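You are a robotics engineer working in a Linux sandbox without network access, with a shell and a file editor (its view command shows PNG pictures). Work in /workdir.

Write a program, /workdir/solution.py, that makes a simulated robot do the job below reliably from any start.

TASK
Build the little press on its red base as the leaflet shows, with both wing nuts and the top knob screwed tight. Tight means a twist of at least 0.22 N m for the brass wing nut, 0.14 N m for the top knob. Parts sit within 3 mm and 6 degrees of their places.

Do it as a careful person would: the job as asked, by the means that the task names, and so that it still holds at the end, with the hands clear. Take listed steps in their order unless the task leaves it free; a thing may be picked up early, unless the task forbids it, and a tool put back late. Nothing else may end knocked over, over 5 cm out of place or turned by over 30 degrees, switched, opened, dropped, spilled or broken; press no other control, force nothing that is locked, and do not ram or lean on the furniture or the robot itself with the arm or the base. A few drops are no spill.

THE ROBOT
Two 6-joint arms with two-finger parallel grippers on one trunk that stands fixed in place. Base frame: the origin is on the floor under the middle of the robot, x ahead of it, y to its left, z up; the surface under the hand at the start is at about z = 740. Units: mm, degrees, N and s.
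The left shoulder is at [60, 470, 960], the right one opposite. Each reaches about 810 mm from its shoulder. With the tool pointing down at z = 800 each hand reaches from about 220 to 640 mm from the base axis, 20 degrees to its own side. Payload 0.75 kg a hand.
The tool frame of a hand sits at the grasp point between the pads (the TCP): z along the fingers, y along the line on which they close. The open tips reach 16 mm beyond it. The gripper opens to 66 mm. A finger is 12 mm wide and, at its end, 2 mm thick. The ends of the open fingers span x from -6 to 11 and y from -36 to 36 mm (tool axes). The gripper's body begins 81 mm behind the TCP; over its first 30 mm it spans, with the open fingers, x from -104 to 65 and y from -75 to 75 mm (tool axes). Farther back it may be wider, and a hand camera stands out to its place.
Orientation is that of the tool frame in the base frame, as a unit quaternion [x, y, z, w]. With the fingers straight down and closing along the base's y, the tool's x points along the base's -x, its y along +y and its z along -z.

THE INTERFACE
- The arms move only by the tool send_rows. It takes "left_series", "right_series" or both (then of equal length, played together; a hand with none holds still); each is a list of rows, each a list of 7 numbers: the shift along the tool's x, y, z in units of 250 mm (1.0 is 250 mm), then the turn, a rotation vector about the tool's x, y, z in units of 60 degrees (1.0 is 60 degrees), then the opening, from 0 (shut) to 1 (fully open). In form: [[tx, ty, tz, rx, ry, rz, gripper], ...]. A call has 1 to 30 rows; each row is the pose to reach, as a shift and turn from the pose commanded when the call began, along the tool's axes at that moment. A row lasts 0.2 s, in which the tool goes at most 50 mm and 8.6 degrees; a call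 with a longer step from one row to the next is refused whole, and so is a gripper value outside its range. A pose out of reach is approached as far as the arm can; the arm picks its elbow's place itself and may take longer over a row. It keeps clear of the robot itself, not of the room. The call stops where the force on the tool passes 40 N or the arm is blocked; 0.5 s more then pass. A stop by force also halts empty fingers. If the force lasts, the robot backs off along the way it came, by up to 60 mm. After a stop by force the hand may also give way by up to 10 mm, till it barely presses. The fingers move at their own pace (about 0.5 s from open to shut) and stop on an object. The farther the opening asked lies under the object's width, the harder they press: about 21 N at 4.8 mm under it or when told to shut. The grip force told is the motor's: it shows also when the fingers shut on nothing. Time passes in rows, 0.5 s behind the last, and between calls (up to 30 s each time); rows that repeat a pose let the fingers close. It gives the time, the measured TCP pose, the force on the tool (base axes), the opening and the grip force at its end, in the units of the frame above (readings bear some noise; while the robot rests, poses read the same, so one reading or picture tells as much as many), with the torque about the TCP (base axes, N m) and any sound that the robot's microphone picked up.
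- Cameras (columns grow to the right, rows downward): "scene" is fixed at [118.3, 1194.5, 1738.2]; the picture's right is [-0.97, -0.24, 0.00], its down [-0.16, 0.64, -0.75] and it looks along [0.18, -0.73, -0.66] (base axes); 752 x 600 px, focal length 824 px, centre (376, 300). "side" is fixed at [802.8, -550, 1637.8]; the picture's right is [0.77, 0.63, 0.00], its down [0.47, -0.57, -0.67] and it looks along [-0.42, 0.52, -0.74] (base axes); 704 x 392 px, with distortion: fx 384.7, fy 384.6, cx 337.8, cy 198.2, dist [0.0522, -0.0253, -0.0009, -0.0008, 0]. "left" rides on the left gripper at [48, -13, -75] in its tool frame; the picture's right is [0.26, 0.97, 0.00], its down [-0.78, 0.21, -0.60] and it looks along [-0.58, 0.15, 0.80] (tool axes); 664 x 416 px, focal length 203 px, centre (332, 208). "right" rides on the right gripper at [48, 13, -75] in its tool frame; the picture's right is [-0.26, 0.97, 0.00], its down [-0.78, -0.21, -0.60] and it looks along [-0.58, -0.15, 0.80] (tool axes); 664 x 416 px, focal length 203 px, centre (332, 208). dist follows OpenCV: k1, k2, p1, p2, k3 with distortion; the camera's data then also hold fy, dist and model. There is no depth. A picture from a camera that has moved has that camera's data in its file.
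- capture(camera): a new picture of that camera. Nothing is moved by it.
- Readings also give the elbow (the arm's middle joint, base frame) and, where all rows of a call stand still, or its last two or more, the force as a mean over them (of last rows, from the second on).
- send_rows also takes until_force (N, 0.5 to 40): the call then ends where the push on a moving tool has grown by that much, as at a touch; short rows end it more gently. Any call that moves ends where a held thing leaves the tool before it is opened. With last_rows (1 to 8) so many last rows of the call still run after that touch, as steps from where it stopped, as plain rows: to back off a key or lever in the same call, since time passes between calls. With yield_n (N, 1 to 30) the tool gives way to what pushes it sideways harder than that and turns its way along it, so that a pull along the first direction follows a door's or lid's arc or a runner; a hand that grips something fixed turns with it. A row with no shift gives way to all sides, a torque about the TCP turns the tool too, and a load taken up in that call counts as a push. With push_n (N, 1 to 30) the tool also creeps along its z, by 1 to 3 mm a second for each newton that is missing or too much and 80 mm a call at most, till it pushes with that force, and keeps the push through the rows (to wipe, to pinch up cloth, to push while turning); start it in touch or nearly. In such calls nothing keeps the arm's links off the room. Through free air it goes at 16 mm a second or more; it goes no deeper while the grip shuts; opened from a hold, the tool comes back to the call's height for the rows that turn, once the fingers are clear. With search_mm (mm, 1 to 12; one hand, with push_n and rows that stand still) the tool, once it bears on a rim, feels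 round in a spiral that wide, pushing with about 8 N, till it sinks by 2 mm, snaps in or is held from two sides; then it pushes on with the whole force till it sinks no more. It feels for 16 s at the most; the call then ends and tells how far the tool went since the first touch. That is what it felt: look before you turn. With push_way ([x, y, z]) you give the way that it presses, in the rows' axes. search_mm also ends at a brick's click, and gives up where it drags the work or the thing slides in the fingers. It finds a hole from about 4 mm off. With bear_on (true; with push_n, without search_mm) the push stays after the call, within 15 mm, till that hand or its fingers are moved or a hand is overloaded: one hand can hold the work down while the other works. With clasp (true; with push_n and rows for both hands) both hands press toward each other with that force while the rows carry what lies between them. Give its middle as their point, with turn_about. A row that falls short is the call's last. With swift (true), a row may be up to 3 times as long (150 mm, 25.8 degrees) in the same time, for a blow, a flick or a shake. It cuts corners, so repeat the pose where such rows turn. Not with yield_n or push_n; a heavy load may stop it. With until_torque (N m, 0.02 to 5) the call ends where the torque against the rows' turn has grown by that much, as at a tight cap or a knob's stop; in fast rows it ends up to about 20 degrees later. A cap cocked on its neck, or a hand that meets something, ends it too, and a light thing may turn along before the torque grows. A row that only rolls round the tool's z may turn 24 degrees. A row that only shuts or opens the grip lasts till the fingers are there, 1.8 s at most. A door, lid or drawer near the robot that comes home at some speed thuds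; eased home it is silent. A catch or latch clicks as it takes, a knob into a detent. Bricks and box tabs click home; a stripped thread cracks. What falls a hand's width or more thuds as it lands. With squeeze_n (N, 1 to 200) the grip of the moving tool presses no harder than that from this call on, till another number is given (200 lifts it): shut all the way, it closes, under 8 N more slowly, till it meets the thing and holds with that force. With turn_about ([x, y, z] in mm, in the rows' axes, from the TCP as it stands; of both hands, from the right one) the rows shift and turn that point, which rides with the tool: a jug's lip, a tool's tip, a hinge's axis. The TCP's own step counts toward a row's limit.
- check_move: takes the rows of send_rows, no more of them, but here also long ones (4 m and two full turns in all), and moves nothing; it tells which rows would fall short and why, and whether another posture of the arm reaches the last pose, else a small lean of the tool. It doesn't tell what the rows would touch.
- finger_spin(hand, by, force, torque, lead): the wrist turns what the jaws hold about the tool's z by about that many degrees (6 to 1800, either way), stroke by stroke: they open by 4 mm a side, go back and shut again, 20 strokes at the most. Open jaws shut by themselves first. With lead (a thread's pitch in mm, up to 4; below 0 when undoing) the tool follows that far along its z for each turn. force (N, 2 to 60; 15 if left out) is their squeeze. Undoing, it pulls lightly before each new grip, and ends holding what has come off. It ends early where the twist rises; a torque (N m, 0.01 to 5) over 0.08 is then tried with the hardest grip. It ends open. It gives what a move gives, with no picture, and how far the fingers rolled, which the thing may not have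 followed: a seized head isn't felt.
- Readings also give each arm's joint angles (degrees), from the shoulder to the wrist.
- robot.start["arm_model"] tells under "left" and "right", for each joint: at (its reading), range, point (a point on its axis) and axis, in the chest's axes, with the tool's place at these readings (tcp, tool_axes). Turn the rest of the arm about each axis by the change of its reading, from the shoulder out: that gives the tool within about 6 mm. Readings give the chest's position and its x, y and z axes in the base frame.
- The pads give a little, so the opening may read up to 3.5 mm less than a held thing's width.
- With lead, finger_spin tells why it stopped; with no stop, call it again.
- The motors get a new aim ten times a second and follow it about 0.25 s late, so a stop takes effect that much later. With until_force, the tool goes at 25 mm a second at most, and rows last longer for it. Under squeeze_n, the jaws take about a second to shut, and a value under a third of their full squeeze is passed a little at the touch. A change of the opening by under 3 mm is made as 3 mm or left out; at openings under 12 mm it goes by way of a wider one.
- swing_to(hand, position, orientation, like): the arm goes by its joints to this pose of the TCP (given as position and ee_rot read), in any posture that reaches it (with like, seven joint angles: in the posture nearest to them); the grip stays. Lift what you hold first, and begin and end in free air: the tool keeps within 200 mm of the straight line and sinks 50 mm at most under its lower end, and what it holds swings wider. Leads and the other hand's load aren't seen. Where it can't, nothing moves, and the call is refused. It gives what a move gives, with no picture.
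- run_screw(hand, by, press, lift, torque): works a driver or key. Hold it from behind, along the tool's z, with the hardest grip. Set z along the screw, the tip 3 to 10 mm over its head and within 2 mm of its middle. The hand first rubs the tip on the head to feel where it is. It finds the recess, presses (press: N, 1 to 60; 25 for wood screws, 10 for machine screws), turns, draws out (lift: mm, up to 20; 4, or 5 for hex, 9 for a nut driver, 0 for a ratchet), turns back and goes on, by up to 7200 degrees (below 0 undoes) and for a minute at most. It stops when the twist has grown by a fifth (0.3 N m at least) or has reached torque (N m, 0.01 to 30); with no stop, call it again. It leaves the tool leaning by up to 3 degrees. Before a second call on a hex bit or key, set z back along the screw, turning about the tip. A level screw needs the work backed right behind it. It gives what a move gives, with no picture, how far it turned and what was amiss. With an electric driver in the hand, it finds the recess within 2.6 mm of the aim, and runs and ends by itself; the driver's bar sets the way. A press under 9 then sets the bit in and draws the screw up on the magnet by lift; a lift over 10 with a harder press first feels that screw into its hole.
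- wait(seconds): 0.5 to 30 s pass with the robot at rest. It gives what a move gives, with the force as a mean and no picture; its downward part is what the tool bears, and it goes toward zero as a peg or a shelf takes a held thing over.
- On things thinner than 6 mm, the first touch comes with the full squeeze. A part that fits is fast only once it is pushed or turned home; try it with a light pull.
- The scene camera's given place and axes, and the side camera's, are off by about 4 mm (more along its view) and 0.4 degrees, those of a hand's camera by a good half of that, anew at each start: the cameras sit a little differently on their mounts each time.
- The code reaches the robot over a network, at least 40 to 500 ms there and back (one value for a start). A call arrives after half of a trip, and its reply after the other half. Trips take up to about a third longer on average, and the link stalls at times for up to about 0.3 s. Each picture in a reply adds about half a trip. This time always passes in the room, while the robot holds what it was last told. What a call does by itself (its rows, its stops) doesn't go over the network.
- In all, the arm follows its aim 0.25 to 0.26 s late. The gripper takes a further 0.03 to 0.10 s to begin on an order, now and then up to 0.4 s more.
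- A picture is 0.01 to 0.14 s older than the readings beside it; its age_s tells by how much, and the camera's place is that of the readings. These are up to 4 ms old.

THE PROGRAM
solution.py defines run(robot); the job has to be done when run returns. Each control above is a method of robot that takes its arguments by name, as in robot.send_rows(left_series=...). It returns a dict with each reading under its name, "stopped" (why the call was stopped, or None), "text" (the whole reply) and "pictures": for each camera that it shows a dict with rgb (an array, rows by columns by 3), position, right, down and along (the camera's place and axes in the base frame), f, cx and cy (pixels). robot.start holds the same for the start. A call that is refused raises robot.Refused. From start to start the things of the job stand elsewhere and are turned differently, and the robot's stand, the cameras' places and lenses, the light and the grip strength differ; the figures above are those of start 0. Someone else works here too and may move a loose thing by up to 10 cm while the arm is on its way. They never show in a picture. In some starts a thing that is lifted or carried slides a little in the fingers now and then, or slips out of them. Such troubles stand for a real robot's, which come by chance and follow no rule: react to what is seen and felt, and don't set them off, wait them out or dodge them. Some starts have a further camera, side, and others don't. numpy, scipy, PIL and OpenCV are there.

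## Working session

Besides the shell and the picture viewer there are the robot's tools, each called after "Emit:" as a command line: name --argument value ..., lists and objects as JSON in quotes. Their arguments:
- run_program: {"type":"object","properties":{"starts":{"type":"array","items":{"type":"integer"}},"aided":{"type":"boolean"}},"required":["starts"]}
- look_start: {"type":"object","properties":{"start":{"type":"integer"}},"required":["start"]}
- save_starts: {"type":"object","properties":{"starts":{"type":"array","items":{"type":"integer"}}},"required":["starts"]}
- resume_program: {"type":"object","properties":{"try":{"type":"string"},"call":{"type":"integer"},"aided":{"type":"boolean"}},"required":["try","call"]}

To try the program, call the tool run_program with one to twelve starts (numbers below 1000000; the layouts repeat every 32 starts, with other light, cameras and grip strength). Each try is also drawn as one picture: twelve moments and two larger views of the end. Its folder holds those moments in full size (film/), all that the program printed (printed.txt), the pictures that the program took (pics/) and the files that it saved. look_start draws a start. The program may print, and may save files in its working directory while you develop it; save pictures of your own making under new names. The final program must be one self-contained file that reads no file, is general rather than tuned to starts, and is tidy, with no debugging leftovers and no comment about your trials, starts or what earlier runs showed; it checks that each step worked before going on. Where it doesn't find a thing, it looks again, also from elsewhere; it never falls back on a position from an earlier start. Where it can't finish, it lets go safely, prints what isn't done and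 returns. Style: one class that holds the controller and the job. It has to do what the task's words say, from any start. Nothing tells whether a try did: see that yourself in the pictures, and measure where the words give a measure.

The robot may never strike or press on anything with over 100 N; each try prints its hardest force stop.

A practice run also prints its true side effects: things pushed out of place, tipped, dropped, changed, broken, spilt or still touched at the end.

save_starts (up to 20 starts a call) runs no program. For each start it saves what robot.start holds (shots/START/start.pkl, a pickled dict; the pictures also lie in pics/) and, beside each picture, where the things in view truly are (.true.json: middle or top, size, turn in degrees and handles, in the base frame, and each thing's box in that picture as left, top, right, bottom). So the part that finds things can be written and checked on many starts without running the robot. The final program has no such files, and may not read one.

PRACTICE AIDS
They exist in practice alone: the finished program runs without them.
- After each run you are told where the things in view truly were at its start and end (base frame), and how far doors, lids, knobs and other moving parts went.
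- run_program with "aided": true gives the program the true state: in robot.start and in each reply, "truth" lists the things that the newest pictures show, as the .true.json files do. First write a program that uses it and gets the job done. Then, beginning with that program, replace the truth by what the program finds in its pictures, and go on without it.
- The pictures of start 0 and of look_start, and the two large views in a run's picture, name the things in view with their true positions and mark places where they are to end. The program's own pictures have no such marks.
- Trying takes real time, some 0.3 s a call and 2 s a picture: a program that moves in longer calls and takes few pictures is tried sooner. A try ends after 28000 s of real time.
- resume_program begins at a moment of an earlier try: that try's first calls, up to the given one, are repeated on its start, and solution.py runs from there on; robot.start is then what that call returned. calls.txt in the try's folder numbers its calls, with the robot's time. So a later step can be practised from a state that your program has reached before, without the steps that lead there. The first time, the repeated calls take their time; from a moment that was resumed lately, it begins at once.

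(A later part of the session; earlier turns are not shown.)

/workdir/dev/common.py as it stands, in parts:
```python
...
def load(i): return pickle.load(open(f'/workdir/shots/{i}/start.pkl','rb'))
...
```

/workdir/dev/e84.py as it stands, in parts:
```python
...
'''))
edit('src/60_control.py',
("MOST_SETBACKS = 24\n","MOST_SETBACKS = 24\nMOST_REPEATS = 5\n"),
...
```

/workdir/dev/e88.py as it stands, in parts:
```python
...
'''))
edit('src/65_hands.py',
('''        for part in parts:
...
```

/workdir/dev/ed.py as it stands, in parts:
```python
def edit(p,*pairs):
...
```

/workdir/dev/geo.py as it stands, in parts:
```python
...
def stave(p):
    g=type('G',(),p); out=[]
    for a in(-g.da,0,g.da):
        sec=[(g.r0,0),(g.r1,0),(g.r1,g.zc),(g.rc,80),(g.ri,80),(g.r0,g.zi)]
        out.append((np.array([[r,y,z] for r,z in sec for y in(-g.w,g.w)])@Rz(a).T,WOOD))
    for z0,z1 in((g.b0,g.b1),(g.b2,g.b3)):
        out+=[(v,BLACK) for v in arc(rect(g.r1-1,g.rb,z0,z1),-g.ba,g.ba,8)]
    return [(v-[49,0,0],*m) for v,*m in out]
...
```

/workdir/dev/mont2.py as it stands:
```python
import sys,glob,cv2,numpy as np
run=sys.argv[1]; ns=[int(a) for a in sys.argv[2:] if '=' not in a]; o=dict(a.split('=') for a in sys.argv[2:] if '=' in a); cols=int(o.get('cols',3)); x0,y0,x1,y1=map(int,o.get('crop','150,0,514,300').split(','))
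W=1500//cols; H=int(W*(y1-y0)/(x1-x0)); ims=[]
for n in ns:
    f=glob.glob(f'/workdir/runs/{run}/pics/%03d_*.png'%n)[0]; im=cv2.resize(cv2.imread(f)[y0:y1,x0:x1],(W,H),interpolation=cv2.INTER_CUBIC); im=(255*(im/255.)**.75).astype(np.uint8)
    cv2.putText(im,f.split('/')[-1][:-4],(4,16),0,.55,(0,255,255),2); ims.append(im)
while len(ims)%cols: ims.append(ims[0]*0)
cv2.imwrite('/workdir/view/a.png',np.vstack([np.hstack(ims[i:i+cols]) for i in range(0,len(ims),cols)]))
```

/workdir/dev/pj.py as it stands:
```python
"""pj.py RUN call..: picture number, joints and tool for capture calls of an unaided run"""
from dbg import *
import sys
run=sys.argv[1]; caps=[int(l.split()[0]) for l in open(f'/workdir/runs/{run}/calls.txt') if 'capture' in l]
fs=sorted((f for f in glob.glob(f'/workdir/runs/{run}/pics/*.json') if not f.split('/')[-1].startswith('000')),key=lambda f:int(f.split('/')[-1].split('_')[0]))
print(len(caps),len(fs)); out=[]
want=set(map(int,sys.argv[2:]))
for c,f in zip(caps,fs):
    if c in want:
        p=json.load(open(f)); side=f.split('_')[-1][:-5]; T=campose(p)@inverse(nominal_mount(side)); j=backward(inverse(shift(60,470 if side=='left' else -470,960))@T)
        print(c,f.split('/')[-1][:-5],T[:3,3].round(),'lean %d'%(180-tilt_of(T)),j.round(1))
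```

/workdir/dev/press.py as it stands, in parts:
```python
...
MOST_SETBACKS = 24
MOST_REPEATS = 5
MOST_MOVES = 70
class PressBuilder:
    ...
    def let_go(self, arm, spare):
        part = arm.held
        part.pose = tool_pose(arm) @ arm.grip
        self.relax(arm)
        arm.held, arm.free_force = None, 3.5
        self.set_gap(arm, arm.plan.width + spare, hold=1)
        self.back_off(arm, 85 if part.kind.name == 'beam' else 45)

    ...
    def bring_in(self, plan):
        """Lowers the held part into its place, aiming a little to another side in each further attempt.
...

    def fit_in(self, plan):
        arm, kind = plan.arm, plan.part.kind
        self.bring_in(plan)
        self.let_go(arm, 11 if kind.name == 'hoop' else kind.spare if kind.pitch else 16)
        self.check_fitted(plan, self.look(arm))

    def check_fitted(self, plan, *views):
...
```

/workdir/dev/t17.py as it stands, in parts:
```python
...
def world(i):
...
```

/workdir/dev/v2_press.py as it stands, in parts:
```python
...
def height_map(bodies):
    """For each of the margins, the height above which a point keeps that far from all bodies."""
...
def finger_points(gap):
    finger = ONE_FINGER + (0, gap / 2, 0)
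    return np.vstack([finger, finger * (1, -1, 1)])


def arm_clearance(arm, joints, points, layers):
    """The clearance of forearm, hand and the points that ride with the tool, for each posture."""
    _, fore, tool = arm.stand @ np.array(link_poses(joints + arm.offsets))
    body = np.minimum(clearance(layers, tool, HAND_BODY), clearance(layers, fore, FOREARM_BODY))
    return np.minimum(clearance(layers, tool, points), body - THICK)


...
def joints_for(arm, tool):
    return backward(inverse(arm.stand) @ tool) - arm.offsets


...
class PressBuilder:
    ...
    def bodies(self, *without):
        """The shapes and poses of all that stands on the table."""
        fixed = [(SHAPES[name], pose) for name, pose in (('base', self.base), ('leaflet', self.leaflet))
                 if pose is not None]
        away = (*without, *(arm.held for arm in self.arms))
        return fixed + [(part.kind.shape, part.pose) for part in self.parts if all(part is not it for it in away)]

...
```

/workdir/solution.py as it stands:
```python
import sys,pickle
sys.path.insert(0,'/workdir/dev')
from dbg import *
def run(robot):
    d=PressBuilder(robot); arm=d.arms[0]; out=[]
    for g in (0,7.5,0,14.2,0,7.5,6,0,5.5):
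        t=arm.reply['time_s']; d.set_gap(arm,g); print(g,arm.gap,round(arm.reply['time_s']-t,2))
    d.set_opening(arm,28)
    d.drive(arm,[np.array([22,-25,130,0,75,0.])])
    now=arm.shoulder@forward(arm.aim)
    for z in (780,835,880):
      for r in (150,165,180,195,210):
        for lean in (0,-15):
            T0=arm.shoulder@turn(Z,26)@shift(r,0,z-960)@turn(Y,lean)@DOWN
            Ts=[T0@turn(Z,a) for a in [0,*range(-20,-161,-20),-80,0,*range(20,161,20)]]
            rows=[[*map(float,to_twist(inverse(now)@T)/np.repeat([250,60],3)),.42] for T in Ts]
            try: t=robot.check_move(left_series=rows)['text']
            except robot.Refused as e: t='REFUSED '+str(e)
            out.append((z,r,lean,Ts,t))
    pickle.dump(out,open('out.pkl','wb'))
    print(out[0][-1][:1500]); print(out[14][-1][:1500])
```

```bash
cd /workdir; cp dev/v2_press.py solution.py; cd dev; cat > t93.py <<'E'
from t17 import *
import re
d=world(0); d.parts=[]; arm=d.arms[0]; layers=height_map(d.bodies())
for z,r,lean,Ts,t in pickle.load(open('../runs/035_start0/out.pkl','rb')):
    m=re.search(r'short: row ([\d, ]+)',t); bad=set(map(int,m.group(1).replace(',',' ').split())) if m else set()
    J=joints_for(arm,np.array(Ts)); cl=arm_clearance(arm,np.nan_to_num(J),finger_points(28),layers); o=[k for k in np.argsort(J[:,5]) if k not in(9,10)]
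    print(z,r,lean,'el %d'%J[0,2],' '.join('%d%s'%(cl[k],'X' if k+1 in bad else '') for k in o),(re.search(r'\(row.*?degrees',t) or [''])[0][:90])
print(J[o,5].round())
E
python t93.py
```

```text
780 150 0 el 162 -12X -12X -12X -12X -12X -12X -12X -12X -12X -12X -12X -12X -12X -12X -12X -12X -12X (row 1: the arm would meet the robot's body; short by 47.0 mm and 1.0 degrees
780 150 -15 el 172 -12X -12X -12X -12X -12X -12X -12X -12X -12X -12X -12X -12X -12X -12X -12X -12X -12X (row 1: the arm would meet the robot's body; short by 67.0 mm and 5.0 degrees
780 165 0 el 159 -12X -12X -12X -12X -12X -4X -2X -4X -2X -4X -2X -4X -10X -12X -12X -12X -12X (row 1: the arm would meet the robot's body; short by 34.0 mm and 1.0 degrees
780 165 -15 el 169 -12X -12X -12X -12X -12X -12X -12X -12X -12X -12X -12X -12X -12X -12X -12X -12X -12X (row 1: the arm would meet the robot's body; short by 58.0 mm and 4.0 degrees
780 180 0 el 156 -12X -2X -4X 0X 2X 2X -2X -2X 2X 8X 8X 0X -2X 0X -6X 0X -12X (row 1: the arm would meet the robot's body; short by 12.0 mm and 0.0 degrees
780 180 -15 el 166 -12X -12X -12X -12X -12X -12X -12X -12X -12X -12X -12X -12X -12X -12X -12X -12X -12X (row 1: the arm would meet the robot's body; short by 46.0 mm and 3.0 degrees
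780 195 0 el 153 -12X 12 8 12 16 16 8 8 8 8X 8X 8X 8X 12X 8X 8X -12X (row 9: the arm would meet the robot's body; short by 0.0 mm and 18.0 degrees
780 195 -15 el 163 -12X -12X -12X -6X -6X -4X -10X -10X -10X -10X -10X -6X -6X -6X -12X -12X -12X (row 1: the arm would meet the robot's body; short by 28.0 mm and 2.0 degrees
780 210 0 el 150 2X 16 16 16 16 16 16 8 8 8 8 8 8 16 16 16 2X (row 9: the arm would meet the robot's body; short by 0.0 mm and 8.0 degrees
780 210 -15 el 160 -12X -6X -8X -6X -6X -4X 0X -10 -10 -10X -10X -6X -6X -6X -8X -6X -12X (row 3: the arm would meet the robot's body; short by 0.0 mm and 9.0 degrees
835 150 0 el 159 -12X -12X -12X -12X -12X -12X -12X -12X -12X -12X -12X -12X -12X -12X -12X -12X -12X (row 1: the arm would meet the robot's body; short by 5.0 mm and 0.0 degrees
835 150 -15 el 168 -12X -12X -12X -12X -12X -12X -12X -12X -12X -12X -12X -12X -12X -12X -12X -12X -12X (row 1: the arm would meet the robot's body; short by 26.0 mm and 2.0 degrees
835 165 0 el 156 -12X -12X -12X -12X -12X -4 2 -4 -2 -4 2 -4 -10X -12X -12X -12X -12X (row 5: the arm would meet the robot's body; short by 0.0 mm and 21.0 degrees
835 165 -15 el 166 -12X -12X -12X -12X -12X -12X -12X -12X -12X -12X -12X -12X -12X -12X -12X -12X -12X (row 1: the arm would meet the robot's body; short by 17.0 mm and 2.0 degrees
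835 180 0 el 153 -12 -2 -4 2 4 8 12 8 12 8 16 8 2 0 -6 0 -12 
835 180 -15 el 163 -12X -12X -12X -12X -12X -10X -8 -8X -8X -10X -8X -12X -12X -12X -12X -12X -12X (row 1: the arm would meet the robot's body; short by 7.0 mm and 1.0 degrees
835 195 0 el 150 -12 12 8 12 16 22 22 22 22 22 22 22 16 12 8 8 -12 
835 195 -15 el 160 -12X -12X -12X -6X -4X 2X 2 6 6 4 2 2 -4X -6X -12X -12X -12X (row 4: the arm would meet the robot's body; short by 0.0 mm and 4.0 degrees
835 210 0 el 148 2 22 22 22 22 22 22 22 22 22 22 22 22 22 22 22 2 
835 210 -15 el 158 -12X -2 2 8 8 16 16 16 16 16 16 16 8 8 2 0 -12X (row 9: the arm would meet the robot's body; short by 0.0 mm and 13.0 degrees
880 150 0 el 154 -12 -12 -12 -12 -12 -12 -12 -12 -12 -12 -12 -12 -12 -12 -12 -12 -12 
880 150 -15 el 162 -12X -12X -12X -12X -12X -12X -12 -12 -12 -12 -12 -12X -12X -12X -12X -12X -12X (row 4: the arm would meet the robot's body; short by 0.0 mm and 20.0 degrees
880 165 0 el 151 -12 -12 -12 -12 -12 -4 2 -4 -2 -4 2 -4 -10 -12 -12 -12 -12 
880 165 -15 el 160 -12X -12 -12 -12 -12 -12 -12 -12 -12 -12 -12 -12 -12 -12 -12 -12 -12X (row 9: the arm would meet the robot's body; short by 0.0 mm and 17.0 degrees
880 180 0 el 149 -12 -2 -4 2 4 8 16 8 12 8 16 8 2 0 -6 0 -12 
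880 180 -15 el 158 -12 -12 -12 -12 -12 -10 -4 -8 -8 -10 -4 -12 -12 -12 -12 -12 -12X (row 19: the arm would meet the robot's body; short by 0.0 mm and 3.0 degrees
880 195 0 el 146 -12 12 8 12 16 22 22 22 22 22 22 22 16 12 8 8 -12 
880 195 -15 el 156 -12 -12 -12 -6 -4 2 8 6 6 4 12 2 -4 -6 -12 -12 -12 
880 210 0 el 144 2 22 22 22 22 22 22 22 22 22 22 22 22 22 22 22 2 
880 210 -15 el 153 -12 -2 2 8 8 16 22 16 22 16 22 16 8 8 2 0 -12 
[-160. -140. -120. -100.  -80.  -60.  -40.  -20.    0.   20.   40.   60.   80.  100.  120.  140.  160.]
```

```bash
cd /workdir/runs; for f in 033*/printed.txt 034*/printed.txt; do echo "$f: $(cat $f | sort | uniq -c | sed 's/  */ /g' | tr '\n' ';')"; done; for f in 02[2-9]*/log.txt 03[0-2]*/log.txt; do grep -H "slipped" $f | grep '!!' | awk '{print $1,$2,$4}' | sed 's/.log.txt//' | sort -u -k1,1 | tr '\n' ';'; done
```

```text
033_start20/printed.txt:  1 Not done: beam, nut, wheel, knob; 24 beam: it is nowhere to be seen; 1 beam: it slipped out of the fingers;
033_start21/printed.txt:  1 The press is built.;
033_start22/printed.txt:  1 The press is built.; 1 hoop: it is not where it was; 1 stave: it does not sit right;
033_start23/printed.txt:  1 The press is built.; 1 nut: it is not where it was; 1 nut: the grip missed; 1 wheel: it slipped out of the fingers;
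033_start24/printed.txt:  1 The press is built.; 1 nut: it slipped out of the fingers;
033_start25/printed.txt:  1 The press is built.;
033_start26/printed.txt:  1 Not done: nut, wheel, knob; 1 beam: it is not where it was; 23 nut: no grasp can be found for it; 1 nut: the grip missed;
033_start27/printed.txt:  1 The press is built.; 1 nut: out of reach;
033_start28/printed.txt:  1 The press is built.; 1 nut: the grip missed;
033_start29/printed.txt:  1 The press is built.;
034_start30/printed.txt:  1 The press is built.;
034_start31/printed.txt:  1 The press is built.; 4 stave: the arm was stopped on its way;
034_start33/printed.txt:  1 The press is built.; 1 beam: it slipped out of the fingers; 1 knob: it is not where it was; 1 nut: it slipped out of the fingers;
034_start36/printed.txt:  1 The press is built.;
034_start38/printed.txt:  1 Not done: stave, hoop, beam, nut, wheel, knob; 1 hoop: it does not sit right; 9 hoop: it is nowhere to be seen; 1 hoop: no grasp can be found for it; 1 hoop: the grip missed;
034_start40/printed.txt:  1 The press is built.; 1 wheel: it is not where it was;
034_start42/printed.txt:  1 Not done: stave, hoop, beam, nut, wheel, knob; 1 hoop: it slipped out of the fingers; 6 stave: it is not where it was; 1 stave: it slipped out of the fingers;
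034_start47/printed.txt:  1 The press is built.; 1 nut: the grip missed;
034_start52/printed.txt:  1 The press is built.;
034_start58/printed.txt:  1 The press is built.; 2 nut: the grip missed; 3 stave: it is not where it was; 1 stave: it slipped out of the fingers; 1 stave: the grip missed;
023_start0:366 543s relay;023_start0:530 804s relay;023_start13:514 916s relay;023_start13:551 1001s relay;023_start19:514 820s relay;023_start3:69 198s relay;024_start0:535 818s relay;024_start16:243 427s fit_in;024_start2:124 283s relay;024_start2:245 475s relay;025_start35:61 197s relay;025_start46:181 443s fit_in;025_start46:95 258s fit_in;025_start50:228 414s relay;030_start66:350 584s fit_in;030_start71:399 654s fit_in;030_start71:642 1032s pick_up;030_start77:339 542s fit_in;030_start77:88 197s fit_in;030_start81:500 756s relay;031_start71:476 853s fit_in;032_start107:611 940s relay;032_start108:328 564s relay;032_start98:441 685s relay;
```

```bash
cd /workdir/dev; cat ../runs/034_start58/printed.txt; awk '{printf "%s:%d:%s ", $1,$2,substr($4,1,1)}' ../runs/034_start58/calls.txt | cut -c1-3300; echo; ls ../runs/034_start58/pics | grep png | awk -F_ '$1>=80 && $1<=420' | sed 's/.png//' | tr '\n' ' '
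```

```text
stave: it slipped out of the fingers
stave: it is not where it was
stave: it is not where it was
stave: the grip missed
stave: it is not where it was
nut: the grip missed
nut: the grip missed
The press is built.
1:3:s 2:7:s 3:7:c 4:7:c 5:12:s 6:12:c 7:19:s 8:19:c 9:27:s 10:31:s 11:31:c 12:39:s 13:41:s 14:41:c 15:47:s 16:47:c 17:52:s 18:56:s 19:56:c 20:62:s 21:62:c 22:70:s 23:74:s 24:74:c 25:81:s 26:81:c 27:88:s 28:88:c 29:93:s 30:96:s 31:96:c 32:101:s 33:101:c 34:104:s 35:104:c 36:106:s 37:107:c 38:111:s 39:114:s 40:115:c 41:120:s 42:120:c 43:122:s 44:123:c 45:125:s 46:125:c 47:130:s 48:130:c 49:130:c 50:164:s 51:164:c 52:165:s 53:165:c 54:166:s 55:167:s 56:168:s 57:169:s 58:170:s 59:170:c 60:178:s 61:178:c 62:182:s 63:182:c 64:186:s 65:186:s 66:187:s 67:188:s 68:189:s 69:190:s 70:190:s 71:191:s 72:192:s 73:196:s 74:197:s 75:198:s 76:199:s 77:200:s 78:200:c 79:205:s 80:206:c 81:207:s 82:208:c 83:208:s 84:209:s 85:210:s 86:211:s 87:212:s 88:212:c 89:220:s 90:222:s 91:222:c 92:224:s 93:227:s 94:227:c 95:228:s 96:229:s 97:230:s 98:230:s 99:231:s 100:232:s 101:233:s 102:234:s 103:234:s 104:235:s 105:236:s 106:238:s 107:240:s 108:240:c 109:247:s 110:249:s 111:249:c 112:250:s 113:251:c 114:252:s 115:252:s 116:253:s 117:255:s 118:255:s 119:255:c 120:262:s 121:262:c 122:264:s 123:264:c 124:266:s 125:266:s 126:267:s 127:268:s 128:269:s 129:270:s 130:271:s 131:271:s 132:272:s 133:273:s 134:275:s 135:276:s 136:276:c 137:281:s 138:281:c 139:286:s 140:286:c 141:288:s 142:288:c 143:289:s 144:289:s 145:291:s 146:292:s 147:292:c 148:294:s 149:295:s 150:296:s 151:301:s 152:305:s 153:306:c 154:308:s 155:308:c 156:313:s 157:313:c 158:316:s 159:316:c 160:319:s 161:319:c 162:324:s 163:327:s 164:327:c 165:332:s 166:332:c 167:335:s 168:335:c 169:338:s 170:338:c 171:343:s 172:343:c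 173:343:c 174:368:s 175:368:c 176:369:s 177:369:c 178:370:s 179:371:s 180:372:s 181:373:s 182:374:s 183:374:c 184:381:s 185:385:s 186:385:c 187:386:s 188:390:s 189:390:c 190:391:s 191:392:s 192:393:s 193:394:s 194:394:s 195:395:s 196:396:s 197:397:s 198:398:s 199:399:s 200:399:s 201:400:s 202:402:s 203:404:s 204:404:c 205:410:s 206:410:c 207:414:s 208:415:c 209:420:s 210:420:c 211:427:s 212:429:s 213:429:c 214:434:s 215:434:c 216:437:s 217:437:c 218:443:s 219:443:c 220:445:s 221:450:s 222:454:s 223:454:c 224:458:s 225:458:c 226:463:s 227:463:c 228:466:s 229:466:c 230:468:s 231:469:c 232:473:s 233:476:s 234:477:c 235:482:s 236:482:c 237:485:s 238:485:c 239:487:s 240:487:c 241:492:s 242:492:c 243:492:c 244:506:s 245:506:c 246:508:s 247:508:c 248:509:s 249:510:s 250:511:s 251:512:s 252:512:s 253:513:s 254:514:s 255:516:s 256:517:s 257:517:c 258:524:s 259:524:c 260:525:s 261:526:s 262:527:s 263:528:s 264:529:s 265:529:s 266:531:s 267:532:s 268:532:c 269:539:s 270:542:s 271:542:c 272:547:s 273:547:c 274:552:s 275:552:c 276:559:s 277:562:s 278:562:c 279:565:s 280:565:c 281:572:s 282:575:s 283:575:c 284:580:s 285:580:c 286:582:s 287:585:s 288:589:s 289:590:c 290:593:s 291:593:c 292:598:s 293:598:c 294:601:s 295:601:c 296:604:s 297:604:c 298:609:s 299:612:s 300:612:c 301:617:s 302:617:c 303:620:s 304:620:c 305:623:s 306:623:c 307:628:s 308:628:c 309:628:c 310:644:s 311:644:c 312:650:s 313:650:c 314:656:s 315:656:c 316:663:s 317:666:s 318:666:c 319:671:s 320:671:c 321:674:s 322:674:c 323:682:s 324:682:s 325:683:c 326:684:s 327:685:c 328:685:s 329:686:s 330:687:s 331:688:s 332:689:s 333:690:s 334:690:s 335:691:s 336:693:s 337:694:s 338:695:s 339:699:s 340:703:s 341:703:c 342:707:s 343:707:c 344:712:s 345

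080_left 082_left 099_left 101_left 103_left 110_left 114_left 117_left 132_left 136_left 138_left 144_left 147_left 149_left 162_left 165_left 167_left 169_left 174_left 181_left 183_left 186_left 188_left 190_left 193_right 196_right 198_right 200_right 202_scene 203_side 206_left 208_left 214_left 217_left 221_left 236_left 238_left 241_left 243_left 246_left 248_left 251_left 253_left 257_left 259_left 262_left 264_left 266_left 269_right 271_right 273_right 275_right 278_scene 279_side 281_left 283_left 293_left 296_left 305_left 308_left 310_left 313_left 316_left 318_left 321_left 323_left 328_left 330_left 332_left 334_left 336_left 339_right 342_right 344_right 346_right 348_scene 349_side 351_left 353_left 355_left 359_left 361_left 363_left 366_left 368_left 383_left 385_left 387_left 389_left 391_left 394_right 396_right 398_right 401_right 403_scene 404_side 406_left 408_left 419_left 
```

```bash
cd /workdir/dev; python mont2.py 034_start58 174 206 208 214 241 243 246 248 251 253 281 283 293 305 308 310 313 316 318 321 351 353 355 359 361 363 366 368 406 408 cols=6 crop=150,0,514,300
```

```text
(no output)
```

View /workdir/view/a.png

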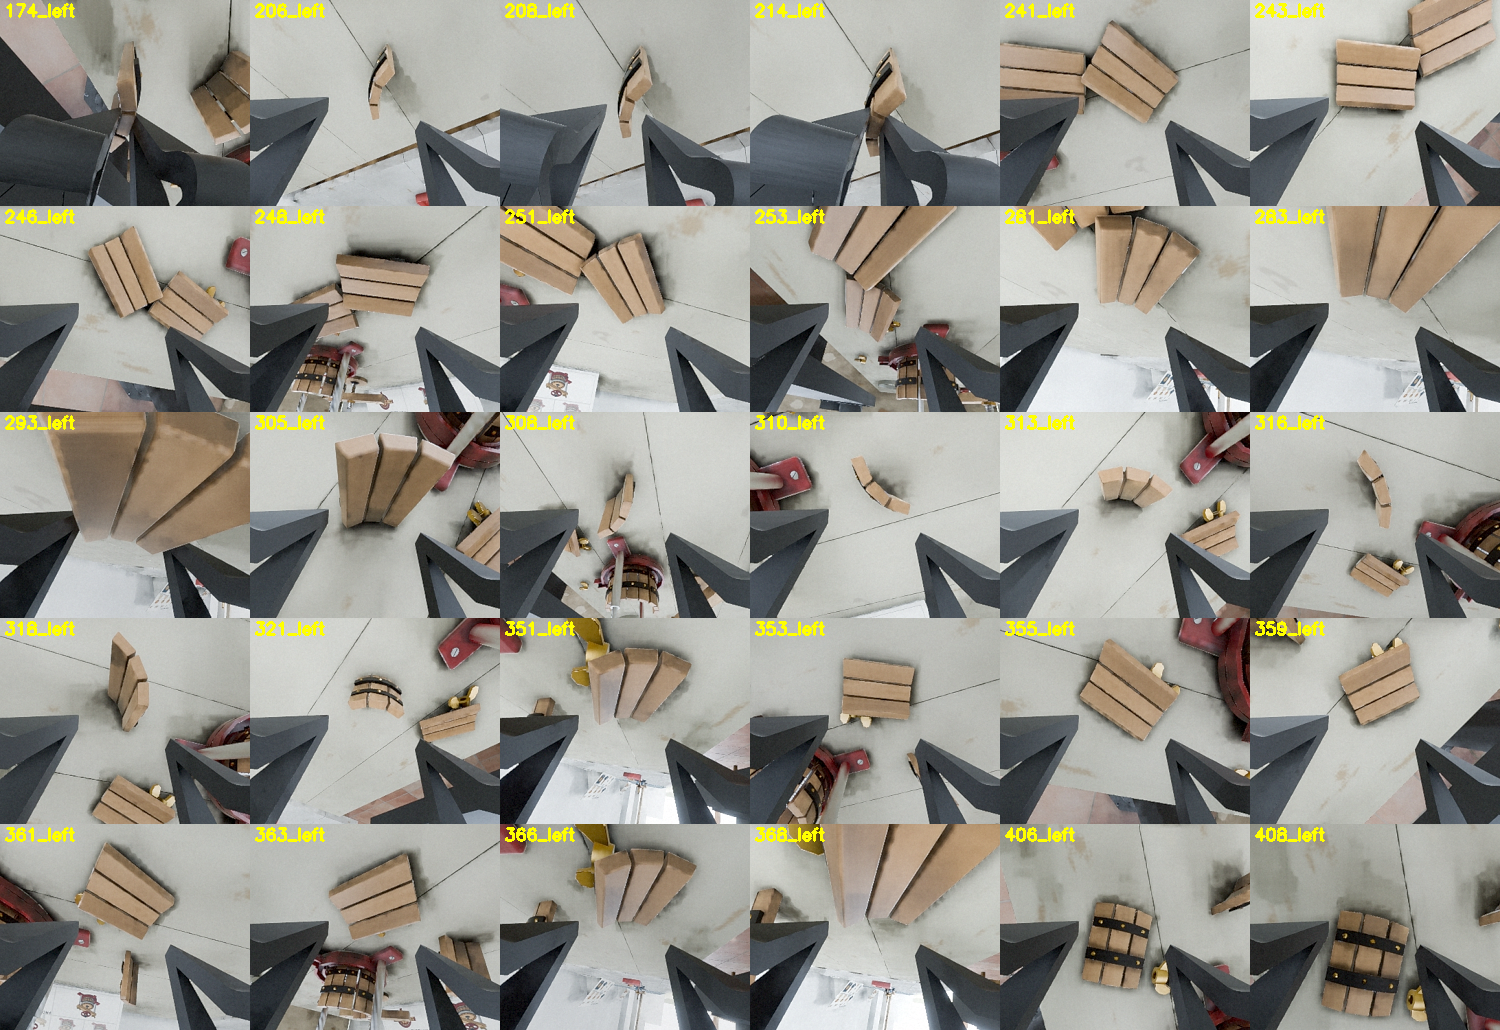

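```bash
cd /workdir/dev; python - <<'E'
from ed import edit
edit('src/65_hands.py',("""    def fit_in(self, plan):
        arm, kind = plan.arm, plan.part.kind
        self.bring_in(plan)
        self.let_go(arm, 11 if kind.name == 'hoop' else kind.spare if kind.pitch else 16)
""","""    def fit_in(self, plan):
        \"\"\"The fingers hardly open to drop the hoop, since the inner one could tip a stave.\"\"\"
        arm, kind = plan.arm, plan.part.kind
        self.bring_in(plan)
        self.let_go(arm, 3.8 if kind.name == 'hoop' else kind.spare if kind.pitch else 16)
"""))
edit('src/60_control.py',("MOST_REPEATS = 5","MOST_REPEATS = 6"))
E
./build.sh; cp press.py ../solution.py; cp press.py v3_press.py; python -c "import press"
```

```text
(no output)
```

Emit:
run_program --starts '[128,130,131,133,134,138,148,151,154,159]'

```text
start 128: the program ran to its end; ended at 1571 s after 1002 calls; force stops 0; side effects: none; picture: runs/036_start128/film.png
truly, at the start (base frame, mm): drain plate middle [471.0, 288.0, 753.0], turned -15.0 degrees; stave panel middle [270.0, 28.0, 780.0], turned -128.0 degrees; stave panel middle [517.0, 142.0, 780.0], turned -66.0 degrees; stave panel middle [296.0, 545.0, 780.0], turned 10.0 degrees; stave panel middle [285.0, 105.0, 780.0], turned -111.0 degrees; stave panel middle [258.0, 379.0, 780.0], turned 150.0 degrees; press hoop middle [361.0, -326.0, 748.0], turned -128.0 degrees; press beam middle [602.0, -274.0, 797.0], turned -86.0 degrees; hand wheel middle [476.0, -106.0, 746.0], turned 157.0 degrees; brass wing nut middle [377.0, -133.0, 749.0], turned 135.0 degrees; brass wing nut middle [549.0, 5.0, 749.0], turned -129.0 degrees; top knob middle [515.0, -244.0, 751.0], turned 50.0 degrees
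truly, at the end (base frame, mm): stave panel middle [424.0, 96.0, 794.0], turned 72.0 degrees; stave panel middle [371.0, 21.0, 794.0], turned -144.0 degrees; stave panel middle [426.0, 4.0, 794.0], turned -72.0 degrees; stave panel middle [457.0, 50.0, 794.0], turned 0.0 degrees; stave panel middle [372.0, 79.0, 794.0], turned 144.0 degrees; press hoop middle [410.0, 50.0, 820.0], turned -45.0 degrees; press beam middle [411.0, 51.0, 871.0], turned -90.0 degrees; hand wheel middle [411.0, 50.0, 916.0], turned 180.0 degrees; brass wing nut middle [410.0, 138.0, 897.0], turned 49.0 degrees; brass wing nut middle [410.0, -38.0, 897.0], turned -158.0 degrees; top knob middle [411.0, 51.0, 933.0], turned 31.0 degrees
nut: it slipped out of the fingers
nut: the grip missed
nut: it slipped out of the fingers
nut: the grip missed
The press is built.

start 130: the program ran to its end; ended at 1377 s after 912 calls; force stops 0; side effects: none; picture: runs/036_start130/film.png
truly, at the start (base frame, mm): drain plate middle [536.0, 360.0, 753.0], turned -14.0 degrees; stave panel middle [598.0, 115.0, 780.0], turned -53.0 degrees; stave panel middle [514.0, 226.0, 780.0], turned -134.0 degrees; stave panel middle [434.0, 336.0, 780.0], turned 130.0 degrees; stave panel middle [584.0, -65.0, 780.0], turned 66.0 degrees; stave panel middle [306.0, 382.0, 780.0], turned 40.0 degrees; press hoop middle [364.0, -329.0, 748.0], turned -100.0 degrees; press beam middle [706.0, -339.0, 797.0], turned 37.0 degrees; hand wheel middle [530.0, -299.0, 746.0], turned -98.0 degrees; brass wing nut middle [328.0, 107.0, 749.0], turned 127.0 degrees; brass wing nut middle [479.0, -216.0, 749.0], turned 11.0 degrees; top knob middle [480.0, -405.0, 751.0], turned -171.0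 degrees
truly, at the end (base frame, mm): drain plate middle [460.0, 0.0, 767.0], turned -29.0 degrees; stave panel middle [422.0, -29.0, 794.0], turned -144.0 degrees; stave panel middle [474.0, -46.0, 794.0], turned -72.0 degrees; stave panel middle [507.0, 0.0, 794.0], turned 0.0 degrees; stave panel middle [421.0, 29.0, 794.0], turned 144.0 degrees; stave panel middle [475.0, 45.0, 794.0], turned 72.0 degrees; press hoop middle [460.0, 0.0, 820.0], turned -23.0 degrees; press beam middle [461.0, -1.0, 871.0], turned 90.0 degrees; hand wheel middle [461.0, -1.0, 916.0], turned -90.0 degrees; brass wing nut middle [460.0, 88.0, 897.0], turned -143.0 degrees; brass wing nut middle [460.0, -88.0, 897.0], turned 129.0 degrees; top knob middle [461.0, -1.0, 933.0], turned -136.0 degrees
The press is built.

start 131: the program ran to its end; ended at 2228 s after 1276 calls; force stops 0; side effects: none; picture: runs/036_start131/film.png
truly, at the start (base frame, mm): drain plate middle [686.0, 212.0, 753.0], turned 134.0 degrees; stave panel middle [606.0, -13.0, 780.0], turned -174.0 degrees; stave panel middle [313.0, 292.0, 780.0], turned 167.0 degrees; stave panel middle [430.0, 310.0, 780.0], turned -67.0 degrees; stave panel middle [531.0, 69.0, 780.0], turned -46.0 degrees; stave panel middle [550.0, 170.0, 780.0], turned 46.0 degrees; press hoop middle [352.0, -294.0, 748.0], turned -71.0 degrees; press beam middle [619.0, -276.0, 797.0], turned -92.0 degrees; hand wheel middle [497.0, -363.0, 746.0], turned -176.0 degrees; brass wing nut middle [549.0, -21.0, 749.0], turned -97.0 degrees; brass wing nut middle [320.0, -122.0, 749.0], turned -47.0 degrees; top knob middle [510.0, -473.0, 751.0], turned -22.0 degrees
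truly, at the end (base frame, mm): drain plate middle [460.0, -51.0, 768.0], turned 147.0 degrees; stave panel middle [508.0, -49.0, 794.0], turned 0.0 degrees; stave panel middle [422.0, -79.0, 794.0], turned -143.0 degrees; stave panel middle [476.0, -95.0, 794.0], turned -72.0 degrees; stave panel middle [421.0, -21.0, 794.0], turned 144.0 degrees; stave panel middle [475.0, -5.0, 794.0], turned 72.0 degrees; press hoop middle [461.0, -50.0, 820.0], turned -47.0 degrees; press beam middle [460.0, -50.0, 871.0], turned -90.0 degrees; hand wheel middle [460.0, -50.0, 916.0], turned -90.0 degrees; brass wing nut middle [460.0, -138.0, 897.0], turned 138.0 degrees; brass wing nut middle [460.0, 38.0, 897.0], turned 50.0 degrees; top knob middle [460.0, -50.0, 933.0], turned 73.0 degrees
stave: it is not where it was
stave: it is not where it was
stave: it is not where it was
stave: it is not where it was
stave: there is no free way
nut: it slipped out of the fingers
The press is built.

start 133: the program ran to its end; ended at 1496 s after 908 calls; force stops 0; side effects: none; picture: runs/036_start133/film.png
truly, at the start (base frame, mm): drain plate middle [673.0, 314.0, 753.0], turned 46.0 degrees; stave panel middle [647.0, 148.0, 780.0], turned 41.0 degrees; stave panel middle [524.0, 130.0, 780.0], turned -117.0 degrees; stave panel middle [410.0, 101.0, 780.0], turned -37.0 degrees; stave panel middle [459.0, 258.0, 780.0], turned -129.0 degrees; stave panel middle [291.0, 42.0, 780.0], turned -25.0 degrees; press hoop middle [602.0, -348.0, 748.0], turned -34.0 degrees; press beam middle [602.0, -120.0, 797.0], turned 62.0 degrees; hand wheel middle [392.0, -238.0, 746.0], turned 147.0 degrees; brass wing nut middle [347.0, 71.0, 749.0],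 turned -84.0 degrees; brass wing nut middle [577.0, 52.0, 749.0], turned 115.0 degrees; top knob middle [487.0, -370.0, 751.0], turned 104.0 degrees
truly, at the end (base frame, mm): drain plate middle [460.0, -51.0, 767.0], turned 19.0 degrees; stave panel middle [476.0, -4.0, 794.0], turned 72.0 degrees; stave panel middle [422.0, -78.0, 794.0], turned -144.0 degrees; stave panel middle [476.0, -96.0, 794.0], turned -71.0 degrees; stave panel middle [422.0, -21.0, 794.0], turned 144.0 degrees; stave panel middle [508.0, -49.0, 794.0], turned 0.0 degrees; press hoop middle [460.0, -50.0, 820.0], turned 7.0 degrees; press beam middle [460.0, -50.0, 871.0], turned 90.0 degrees; hand wheel middle [461.0, -50.0, 916.0], turned 89.0 degrees; brass wing nut middle [460.0, -138.0, 897.0], turned -54.0 degrees; brass wing nut middle [460.0, 38.0, 897.0], turned 42.0 degrees; top knob middle [460.0, -50.0, 933.0], turned -174.0 degrees
The press is built.

start 134: the program ran to its end; ended at 1281 s after 844 calls; force stops 0; side effects: none; picture: runs/036_start134/film.png
truly, at the start (base frame, mm): drain plate middle [493.0, 321.0, 753.0], turned 159.0 degrees; stave panel middle [421.0, 166.0, 780.0], turned -67.0 degrees; stave panel middle [335.0, 55.0, 780.0], turned 130.0 degrees; stave panel middle [377.0, 428.0, 780.0], turned -111.0 degrees; stave panel middle [510.0, 425.0, 780.0], turned 135.0 degrees; stave panel middle [519.0, 198.0, 780.0], turned 84.0 degrees; press hoop middle [354.0, -375.0, 748.0], turned -5.0 degrees; press beam middle [548.0, -264.0, 797.0], turned -83.0 degrees; hand wheel middle [640.0, -90.0, 746.0], turned 3.0 degrees; brass wing nut middle [314.0, 118.0, 749.0], turned 0.0 degrees; brass wing nut middle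 [323.0, -88.0, 749.0], turned 109.0 degrees; top knob middle [439.0, -173.0, 751.0], turned 16.0 degrees
truly, at the end (base frame, mm): drain plate middle [460.0, 50.0, 767.0], turned 132.0 degrees; stave panel middle [476.0, 4.0, 794.0], turned -71.0 degrees; stave panel middle [508.0, 50.0, 794.0], turned 1.0 degrees; stave panel middle [422.0, 22.0, 794.0], turned -144.0 degrees; stave panel middle [475.0, 95.0, 794.0], turned 72.0 degrees; stave panel middle [422.0, 78.0, 794.0], turned 143.0 degrees; press hoop middle [460.0, 50.0, 820.0], turned 97.0 degrees; press beam middle [460.0, 49.0, 871.0], turned -90.0 degrees; hand wheel middle [460.0, 50.0, 916.0], turned -1.0 degrees; brass wing nut middle [460.0, 138.0, 897.0], turned -141.0 degrees; brass wing nut middle [460.0, -38.0, 897.0], turned 140.0 degrees; top knob middle [460.0, 49.0, 933.0], turned 1.0 degrees
nut: it is not where it was
nut: the grip missed
The press is built.

start 138: the program ran to its end; ended at 1519 s after 807 calls; force stops 0; side effects: none; picture: runs/036_start138/film.png
truly, at the start (base frame, mm): drain plate middle [448.0, 327.0, 753.0], turned -63.0 degrees; stave panel middle [575.0, 2.0, 780.0], turned 111.0 degrees; stave panel middle [298.0, 235.0, 780.0], turned 116.0 degrees; stave panel middle [293.0, 103.0, 780.0], turned -4.0 degrees; stave panel middle [440.0, 79.0, 780.0], turned -82.0 degrees; stave panel middle [334.0, 12.0, 780.0], turned 97.0 degrees; press hoop middle [284.0, -473.0, 748.0], turned 141.0 degrees; press beam middle [505.0, -506.0, 797.0], turned -118.0 degrees; hand wheel middle [283.0, -259.0, 746.0], turned 18.0 degrees; brass wing nut middle [501.0, -183.0, 749.0], turned 37.0 degrees; brass wing nut middle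 [292.0, -78.0, 749.0], turned -61.0 degrees; top knob middle [536.0, -324.0, 751.0], turned 79.0 degrees
truly, at the end (base frame, mm): drain plate middle [410.0, -50.0, 767.0], turned 129.0 degrees; stave panel middle [372.0, -21.0, 794.0], turned 144.0 degrees; stave panel middle [372.0, -78.0, 794.0], turned -144.0 degrees; stave panel middle [426.0, -96.0, 794.0], turned -72.0 degrees; stave panel middle [458.0, -49.0, 794.0], turned 0.0 degrees; stave panel middle [425.0, -4.0, 794.0], turned 73.0 degrees; press hoop middle [411.0, -50.0, 820.0], turned -157.0 degrees; press beam middle [411.0, -50.0, 871.0], turned -90.0 degrees; hand wheel middle [411.0, -50.0, 916.0], turned -90.0 degrees; brass wing nut middle [410.0, 38.0, 897.0], turned -142.0 degrees; brass wing nut middle [410.0, -138.0, 897.0], turned -43.0 degrees; top knob middle [411.0, -50.0, 933.0], turned 124.0 degrees
beam: it is not where it was
The press is built.

start 148: the program ran to its end; ended at 1417 s after 890 calls; force stops 0; side effects: none; picture: runs/036_start148/film.png
truly, at the start (base frame, mm): drain plate middle [439.0, 325.0, 753.0], turned 16.0 degrees; stave panel middle [516.0, 45.0, 780.0], turned -82.0 degrees; stave panel middle [399.0, 186.0, 780.0], turned 148.0 degrees; stave panel middle [713.0, 192.0, 780.0], turned -36.0 degrees; stave panel middle [337.0, -243.0, 780.0], turned -134.0 degrees; stave panel middle [509.0, 182.0, 780.0], turned 35.0 degrees; press hoop middle [356.0, -433.0, 748.0], turned -98.0 degrees; press beam middle [556.0, -318.0, 797.0], turned 129.0 degrees; hand wheel middle [538.0, -539.0, 746.0], turned 135.0 degrees; brass wing nut middle [315.0, -155.0, 749.0], turned -114.0 degrees; brass wing nut middle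 [358.0, 10.0, 749.0], turned -176.0 degrees; top knob middle [344.0, -562.0, 751.0], turned 28.0 degrees
truly, at the end (base frame, mm): drain plate middle [460.0, -99.0, 768.0], turned -58.0 degrees; stave panel middle [508.0, -99.0, 794.0], turned 0.0 degrees; stave panel middle [476.0, -55.0, 794.0], turned 72.0 degrees; stave panel middle [421.0, -72.0, 794.0], turned 144.0 degrees; stave panel middle [474.0, -146.0, 794.0], turned -72.0 degrees; stave panel middle [422.0, -129.0, 794.0], turned -143.0 degrees; press hoop middle [460.0, -100.0, 820.0], turned -58.0 degrees; press beam middle [460.0, -100.0, 871.0], turned -90.0 degrees; hand wheel middle [460.0, -100.0, 916.0], turned 180.0 degrees; brass wing nut middle [460.0, -188.0, 897.0], turned 112.0 degrees; brass wing nut middle [460.0, -12.0, 897.0], turned 133.0 degrees; top knob middle [460.0, -100.0, 933.0], turned 128.0 degrees
The press is built.

start 151: the program ran to its end; ended at 1364 s after 917 calls; force stops 0; side effects: none; picture: runs/036_start151/film.png
truly, at the start (base frame, mm): drain plate middle [476.0, 316.0, 753.0], turned 91.0 degrees; stave panel middle [383.0, 18.0, 780.0], turned -75.0 degrees; stave panel middle [409.0, 148.0, 780.0], turned 11.0 degrees; stave panel middle [558.0, 173.0, 780.0], turned 140.0 degrees; stave panel middle [666.0, -110.0, 780.0], turned -46.0 degrees; stave panel middle [657.0, -32.0, 780.0], turned -33.0 degrees; press hoop middle [438.0, -376.0, 748.0], turned -103.0 degrees; press beam middle [687.0, -503.0, 797.0], turned -81.0 degrees; hand wheel middle [584.0, -285.0, 746.0], turned -90.0 degrees; brass wing nut middle [436.0, -231.0, 749.0], turned 163.0 degrees; brass wing nut middle [387.0, -85.0, 749.0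], turned -133.0 degrees; top knob middle [557.0, -570.0, 751.0], turned -75.0 degrees
truly, at the end (base frame, mm): drain plate middle [511.0, -100.0, 767.0], turned 7.0 degrees; stave panel middle [558.0, -99.0, 794.0], turned 1.0 degrees; stave panel middle [526.0, -54.0, 794.0], turned 72.0 degrees; stave panel middle [472.0, -72.0, 794.0], turned 144.0 degrees; stave panel middle [471.0, -129.0, 794.0], turned -144.0 degrees; stave panel middle [526.0, -146.0, 794.0], turned -72.0 degrees; press hoop middle [510.0, -100.0, 820.0], turned -48.0 degrees; press beam middle [511.0, -99.0, 871.0], turned 90.0 degrees; hand wheel middle [511.0, -99.0, 916.0], turned -90.0 degrees; brass wing nut middle [510.0, -188.0, 897.0], turned 124.0 degrees; brass wing nut middle [510.0, -12.0, 897.0], turned 141.0 degrees; top knob middle [511.0, -99.0, 933.0], turned 7.0 degrees
The press is built.

start 154: the program ran to its end; ended at 1534 s after 890 calls; force stops 0; side effects: none; picture: runs/036_start154/film.png
truly, at the start (base frame, mm): drain plate middle [453.0, 337.0, 753.0], turned -41.0 degrees; stave panel middle [257.0, 348.0, 780.0], turned -39.0 degrees; stave panel middle [340.0, 302.0, 780.0], turned -54.0 degrees; stave panel middle [464.0, 430.0, 780.0], turned -76.0 degrees; stave panel middle [348.0, 584.0, 780.0], turned -50.0 degrees; stave panel middle [349.0, 508.0, 780.0], turned 141.0 degrees; press hoop middle [314.0, -225.0, 748.0], turned 130.0 degrees; press beam middle [551.0, 22.0, 797.0], turned -117.0 degrees; hand wheel middle [587.0, -231.0, 746.0], turned 104.0 degrees; brass wing nut middle [347.0, 230.0, 749.0], turned 69.0 degrees; brass wing nut middle [265.0, 86.0, 749.0], turned -128.0 degrees; top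 knob middle [485.0, -217.0, 751.0], turned -5.0 degrees
truly, at the end (base frame, mm): drain plate middle [410.0, 100.0, 767.0], turned -90.0 degrees; stave panel middle [458.0, 99.0, 794.0], turned 0.0 degrees; stave panel middle [424.0, 54.0, 794.0], turned -72.0 degrees; stave panel middle [424.0, 146.0, 794.0], turned 72.0 degrees; stave panel middle [371.0, 72.0, 794.0], turned -144.0 degrees; stave panel middle [371.0, 129.0, 794.0], turned 142.0 degrees; press hoop middle [410.0, 100.0, 820.0], turned -134.0 degrees; press beam middle [409.0, 101.0, 871.0], turned -90.0 degrees; hand wheel middle [410.0, 100.0, 916.0], turned 91.0 degrees; brass wing nut middle [410.0, 188.0, 897.0], turned -127.0 degrees; brass wing nut middle [410.0, 12.0, 897.0], turned -43.0 degrees; top knob middle [409.0, 101.0, 933.0], turned 0.0 degrees
The press is built.

start 159: the program ran to its end; ended at 1322 s after 801 calls; force stops 0; side effects: none; picture: runs/036_start159/film.png
truly, at the start (base frame, mm): drain plate middle [600.0, 294.0, 753.0], turned -103.0 degrees; stave panel middle [262.0, 409.0, 780.0], turned -5.0 degrees; stave panel middle [369.0, 293.0, 780.0], turned -126.0 degrees; stave panel middle [442.0, 345.0, 780.0], turned 40.0 degrees; stave panel middle [220.0, 548.0, 780.0], turned 0.0 degrees; stave panel middle [455.0, 194.0, 780.0], turned 121.0 degrees; press hoop middle [251.0, -260.0, 748.0], turned -153.0 degrees; press beam middle [499.0, -188.0, 797.0], turned -72.0 degrees; hand wheel middle [519.0, 24.0, 746.0], turned -39.0 degrees; brass wing nut middle [385.0, -245.0, 749.0], turned -144.0 degrees; brass wing nut middle [566.0, 180.0, 749.0], turned 103.0 degrees; top knob middle [365.0, -83.0, 751.0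], turned 6.0 degrees
truly, at the end (base frame, mm): drain plate middle [360.0, 99.0, 767.0], turned -131.0 degrees; stave panel middle [408.0, 99.0, 794.0], turned 0.0 degrees; stave panel middle [322.0, 71.0, 794.0], turned -144.0 degrees; stave panel middle [322.0, 128.0, 794.0], turned 144.0 degrees; stave panel middle [374.0, 54.0, 794.0], turned -73.0 degrees; stave panel middle [374.0, 146.0, 794.0], turned 72.0 degrees; press hoop middle [360.0, 100.0, 820.0], turned 124.0 degrees; press beam middle [361.0, 101.0, 871.0], turned 90.0 degrees; hand wheel middle [361.0, 100.0, 916.0], turned -89.0 degrees; brass wing nut middle [360.0, 188.0, 897.0], turned 27.0 degrees; brass wing nut middle [360.0, 12.0, 897.0], turned 142.0 degrees; top knob middle [361.0, 101.0, 933.0], turned -22.0 degrees
The press is built.
```

```bash
cd /workdir; cmp solution.py dev/v3_press.py && echo same as v3; ls runs/036_start128 runs/036_start128/film; grep -n "^class \|^import\|^from\|open(\|print(" solution.py; awk 'length>125' solution.py | wc -l
```

```text
same as v3
runs/036_start128:
calls.txt
film
film.png
pics
printed.txt
solution.py

runs/036_start128/film:
00_0s.png
01_48s.png
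02_95s.png
03_184s.png
04_296s.png
05_412s.png
06_638s.png
07_836s.png
08_1002s.png
09_1136s.png
10_1279s.png
11_1571s.png
8:from contextlib import suppress
9:from functools import cache
10:from itertools import chain, islice, pairwise
11:from types import SimpleNamespace
13:import cv2
14:import numpy as np
15:from scipy.optimize import least_squares
16:from scipy.spatial import ConvexHull, cKDTree
17:from scipy.spatial.transform import Rotation
1135:class PressBuilder:
2089:                print(troubles[-1])
2096:            print(f'Cannot go on: {trouble}')
2100:        print('Not done: ' + ', '.join(names) if names else 'The press is built.')
1
```

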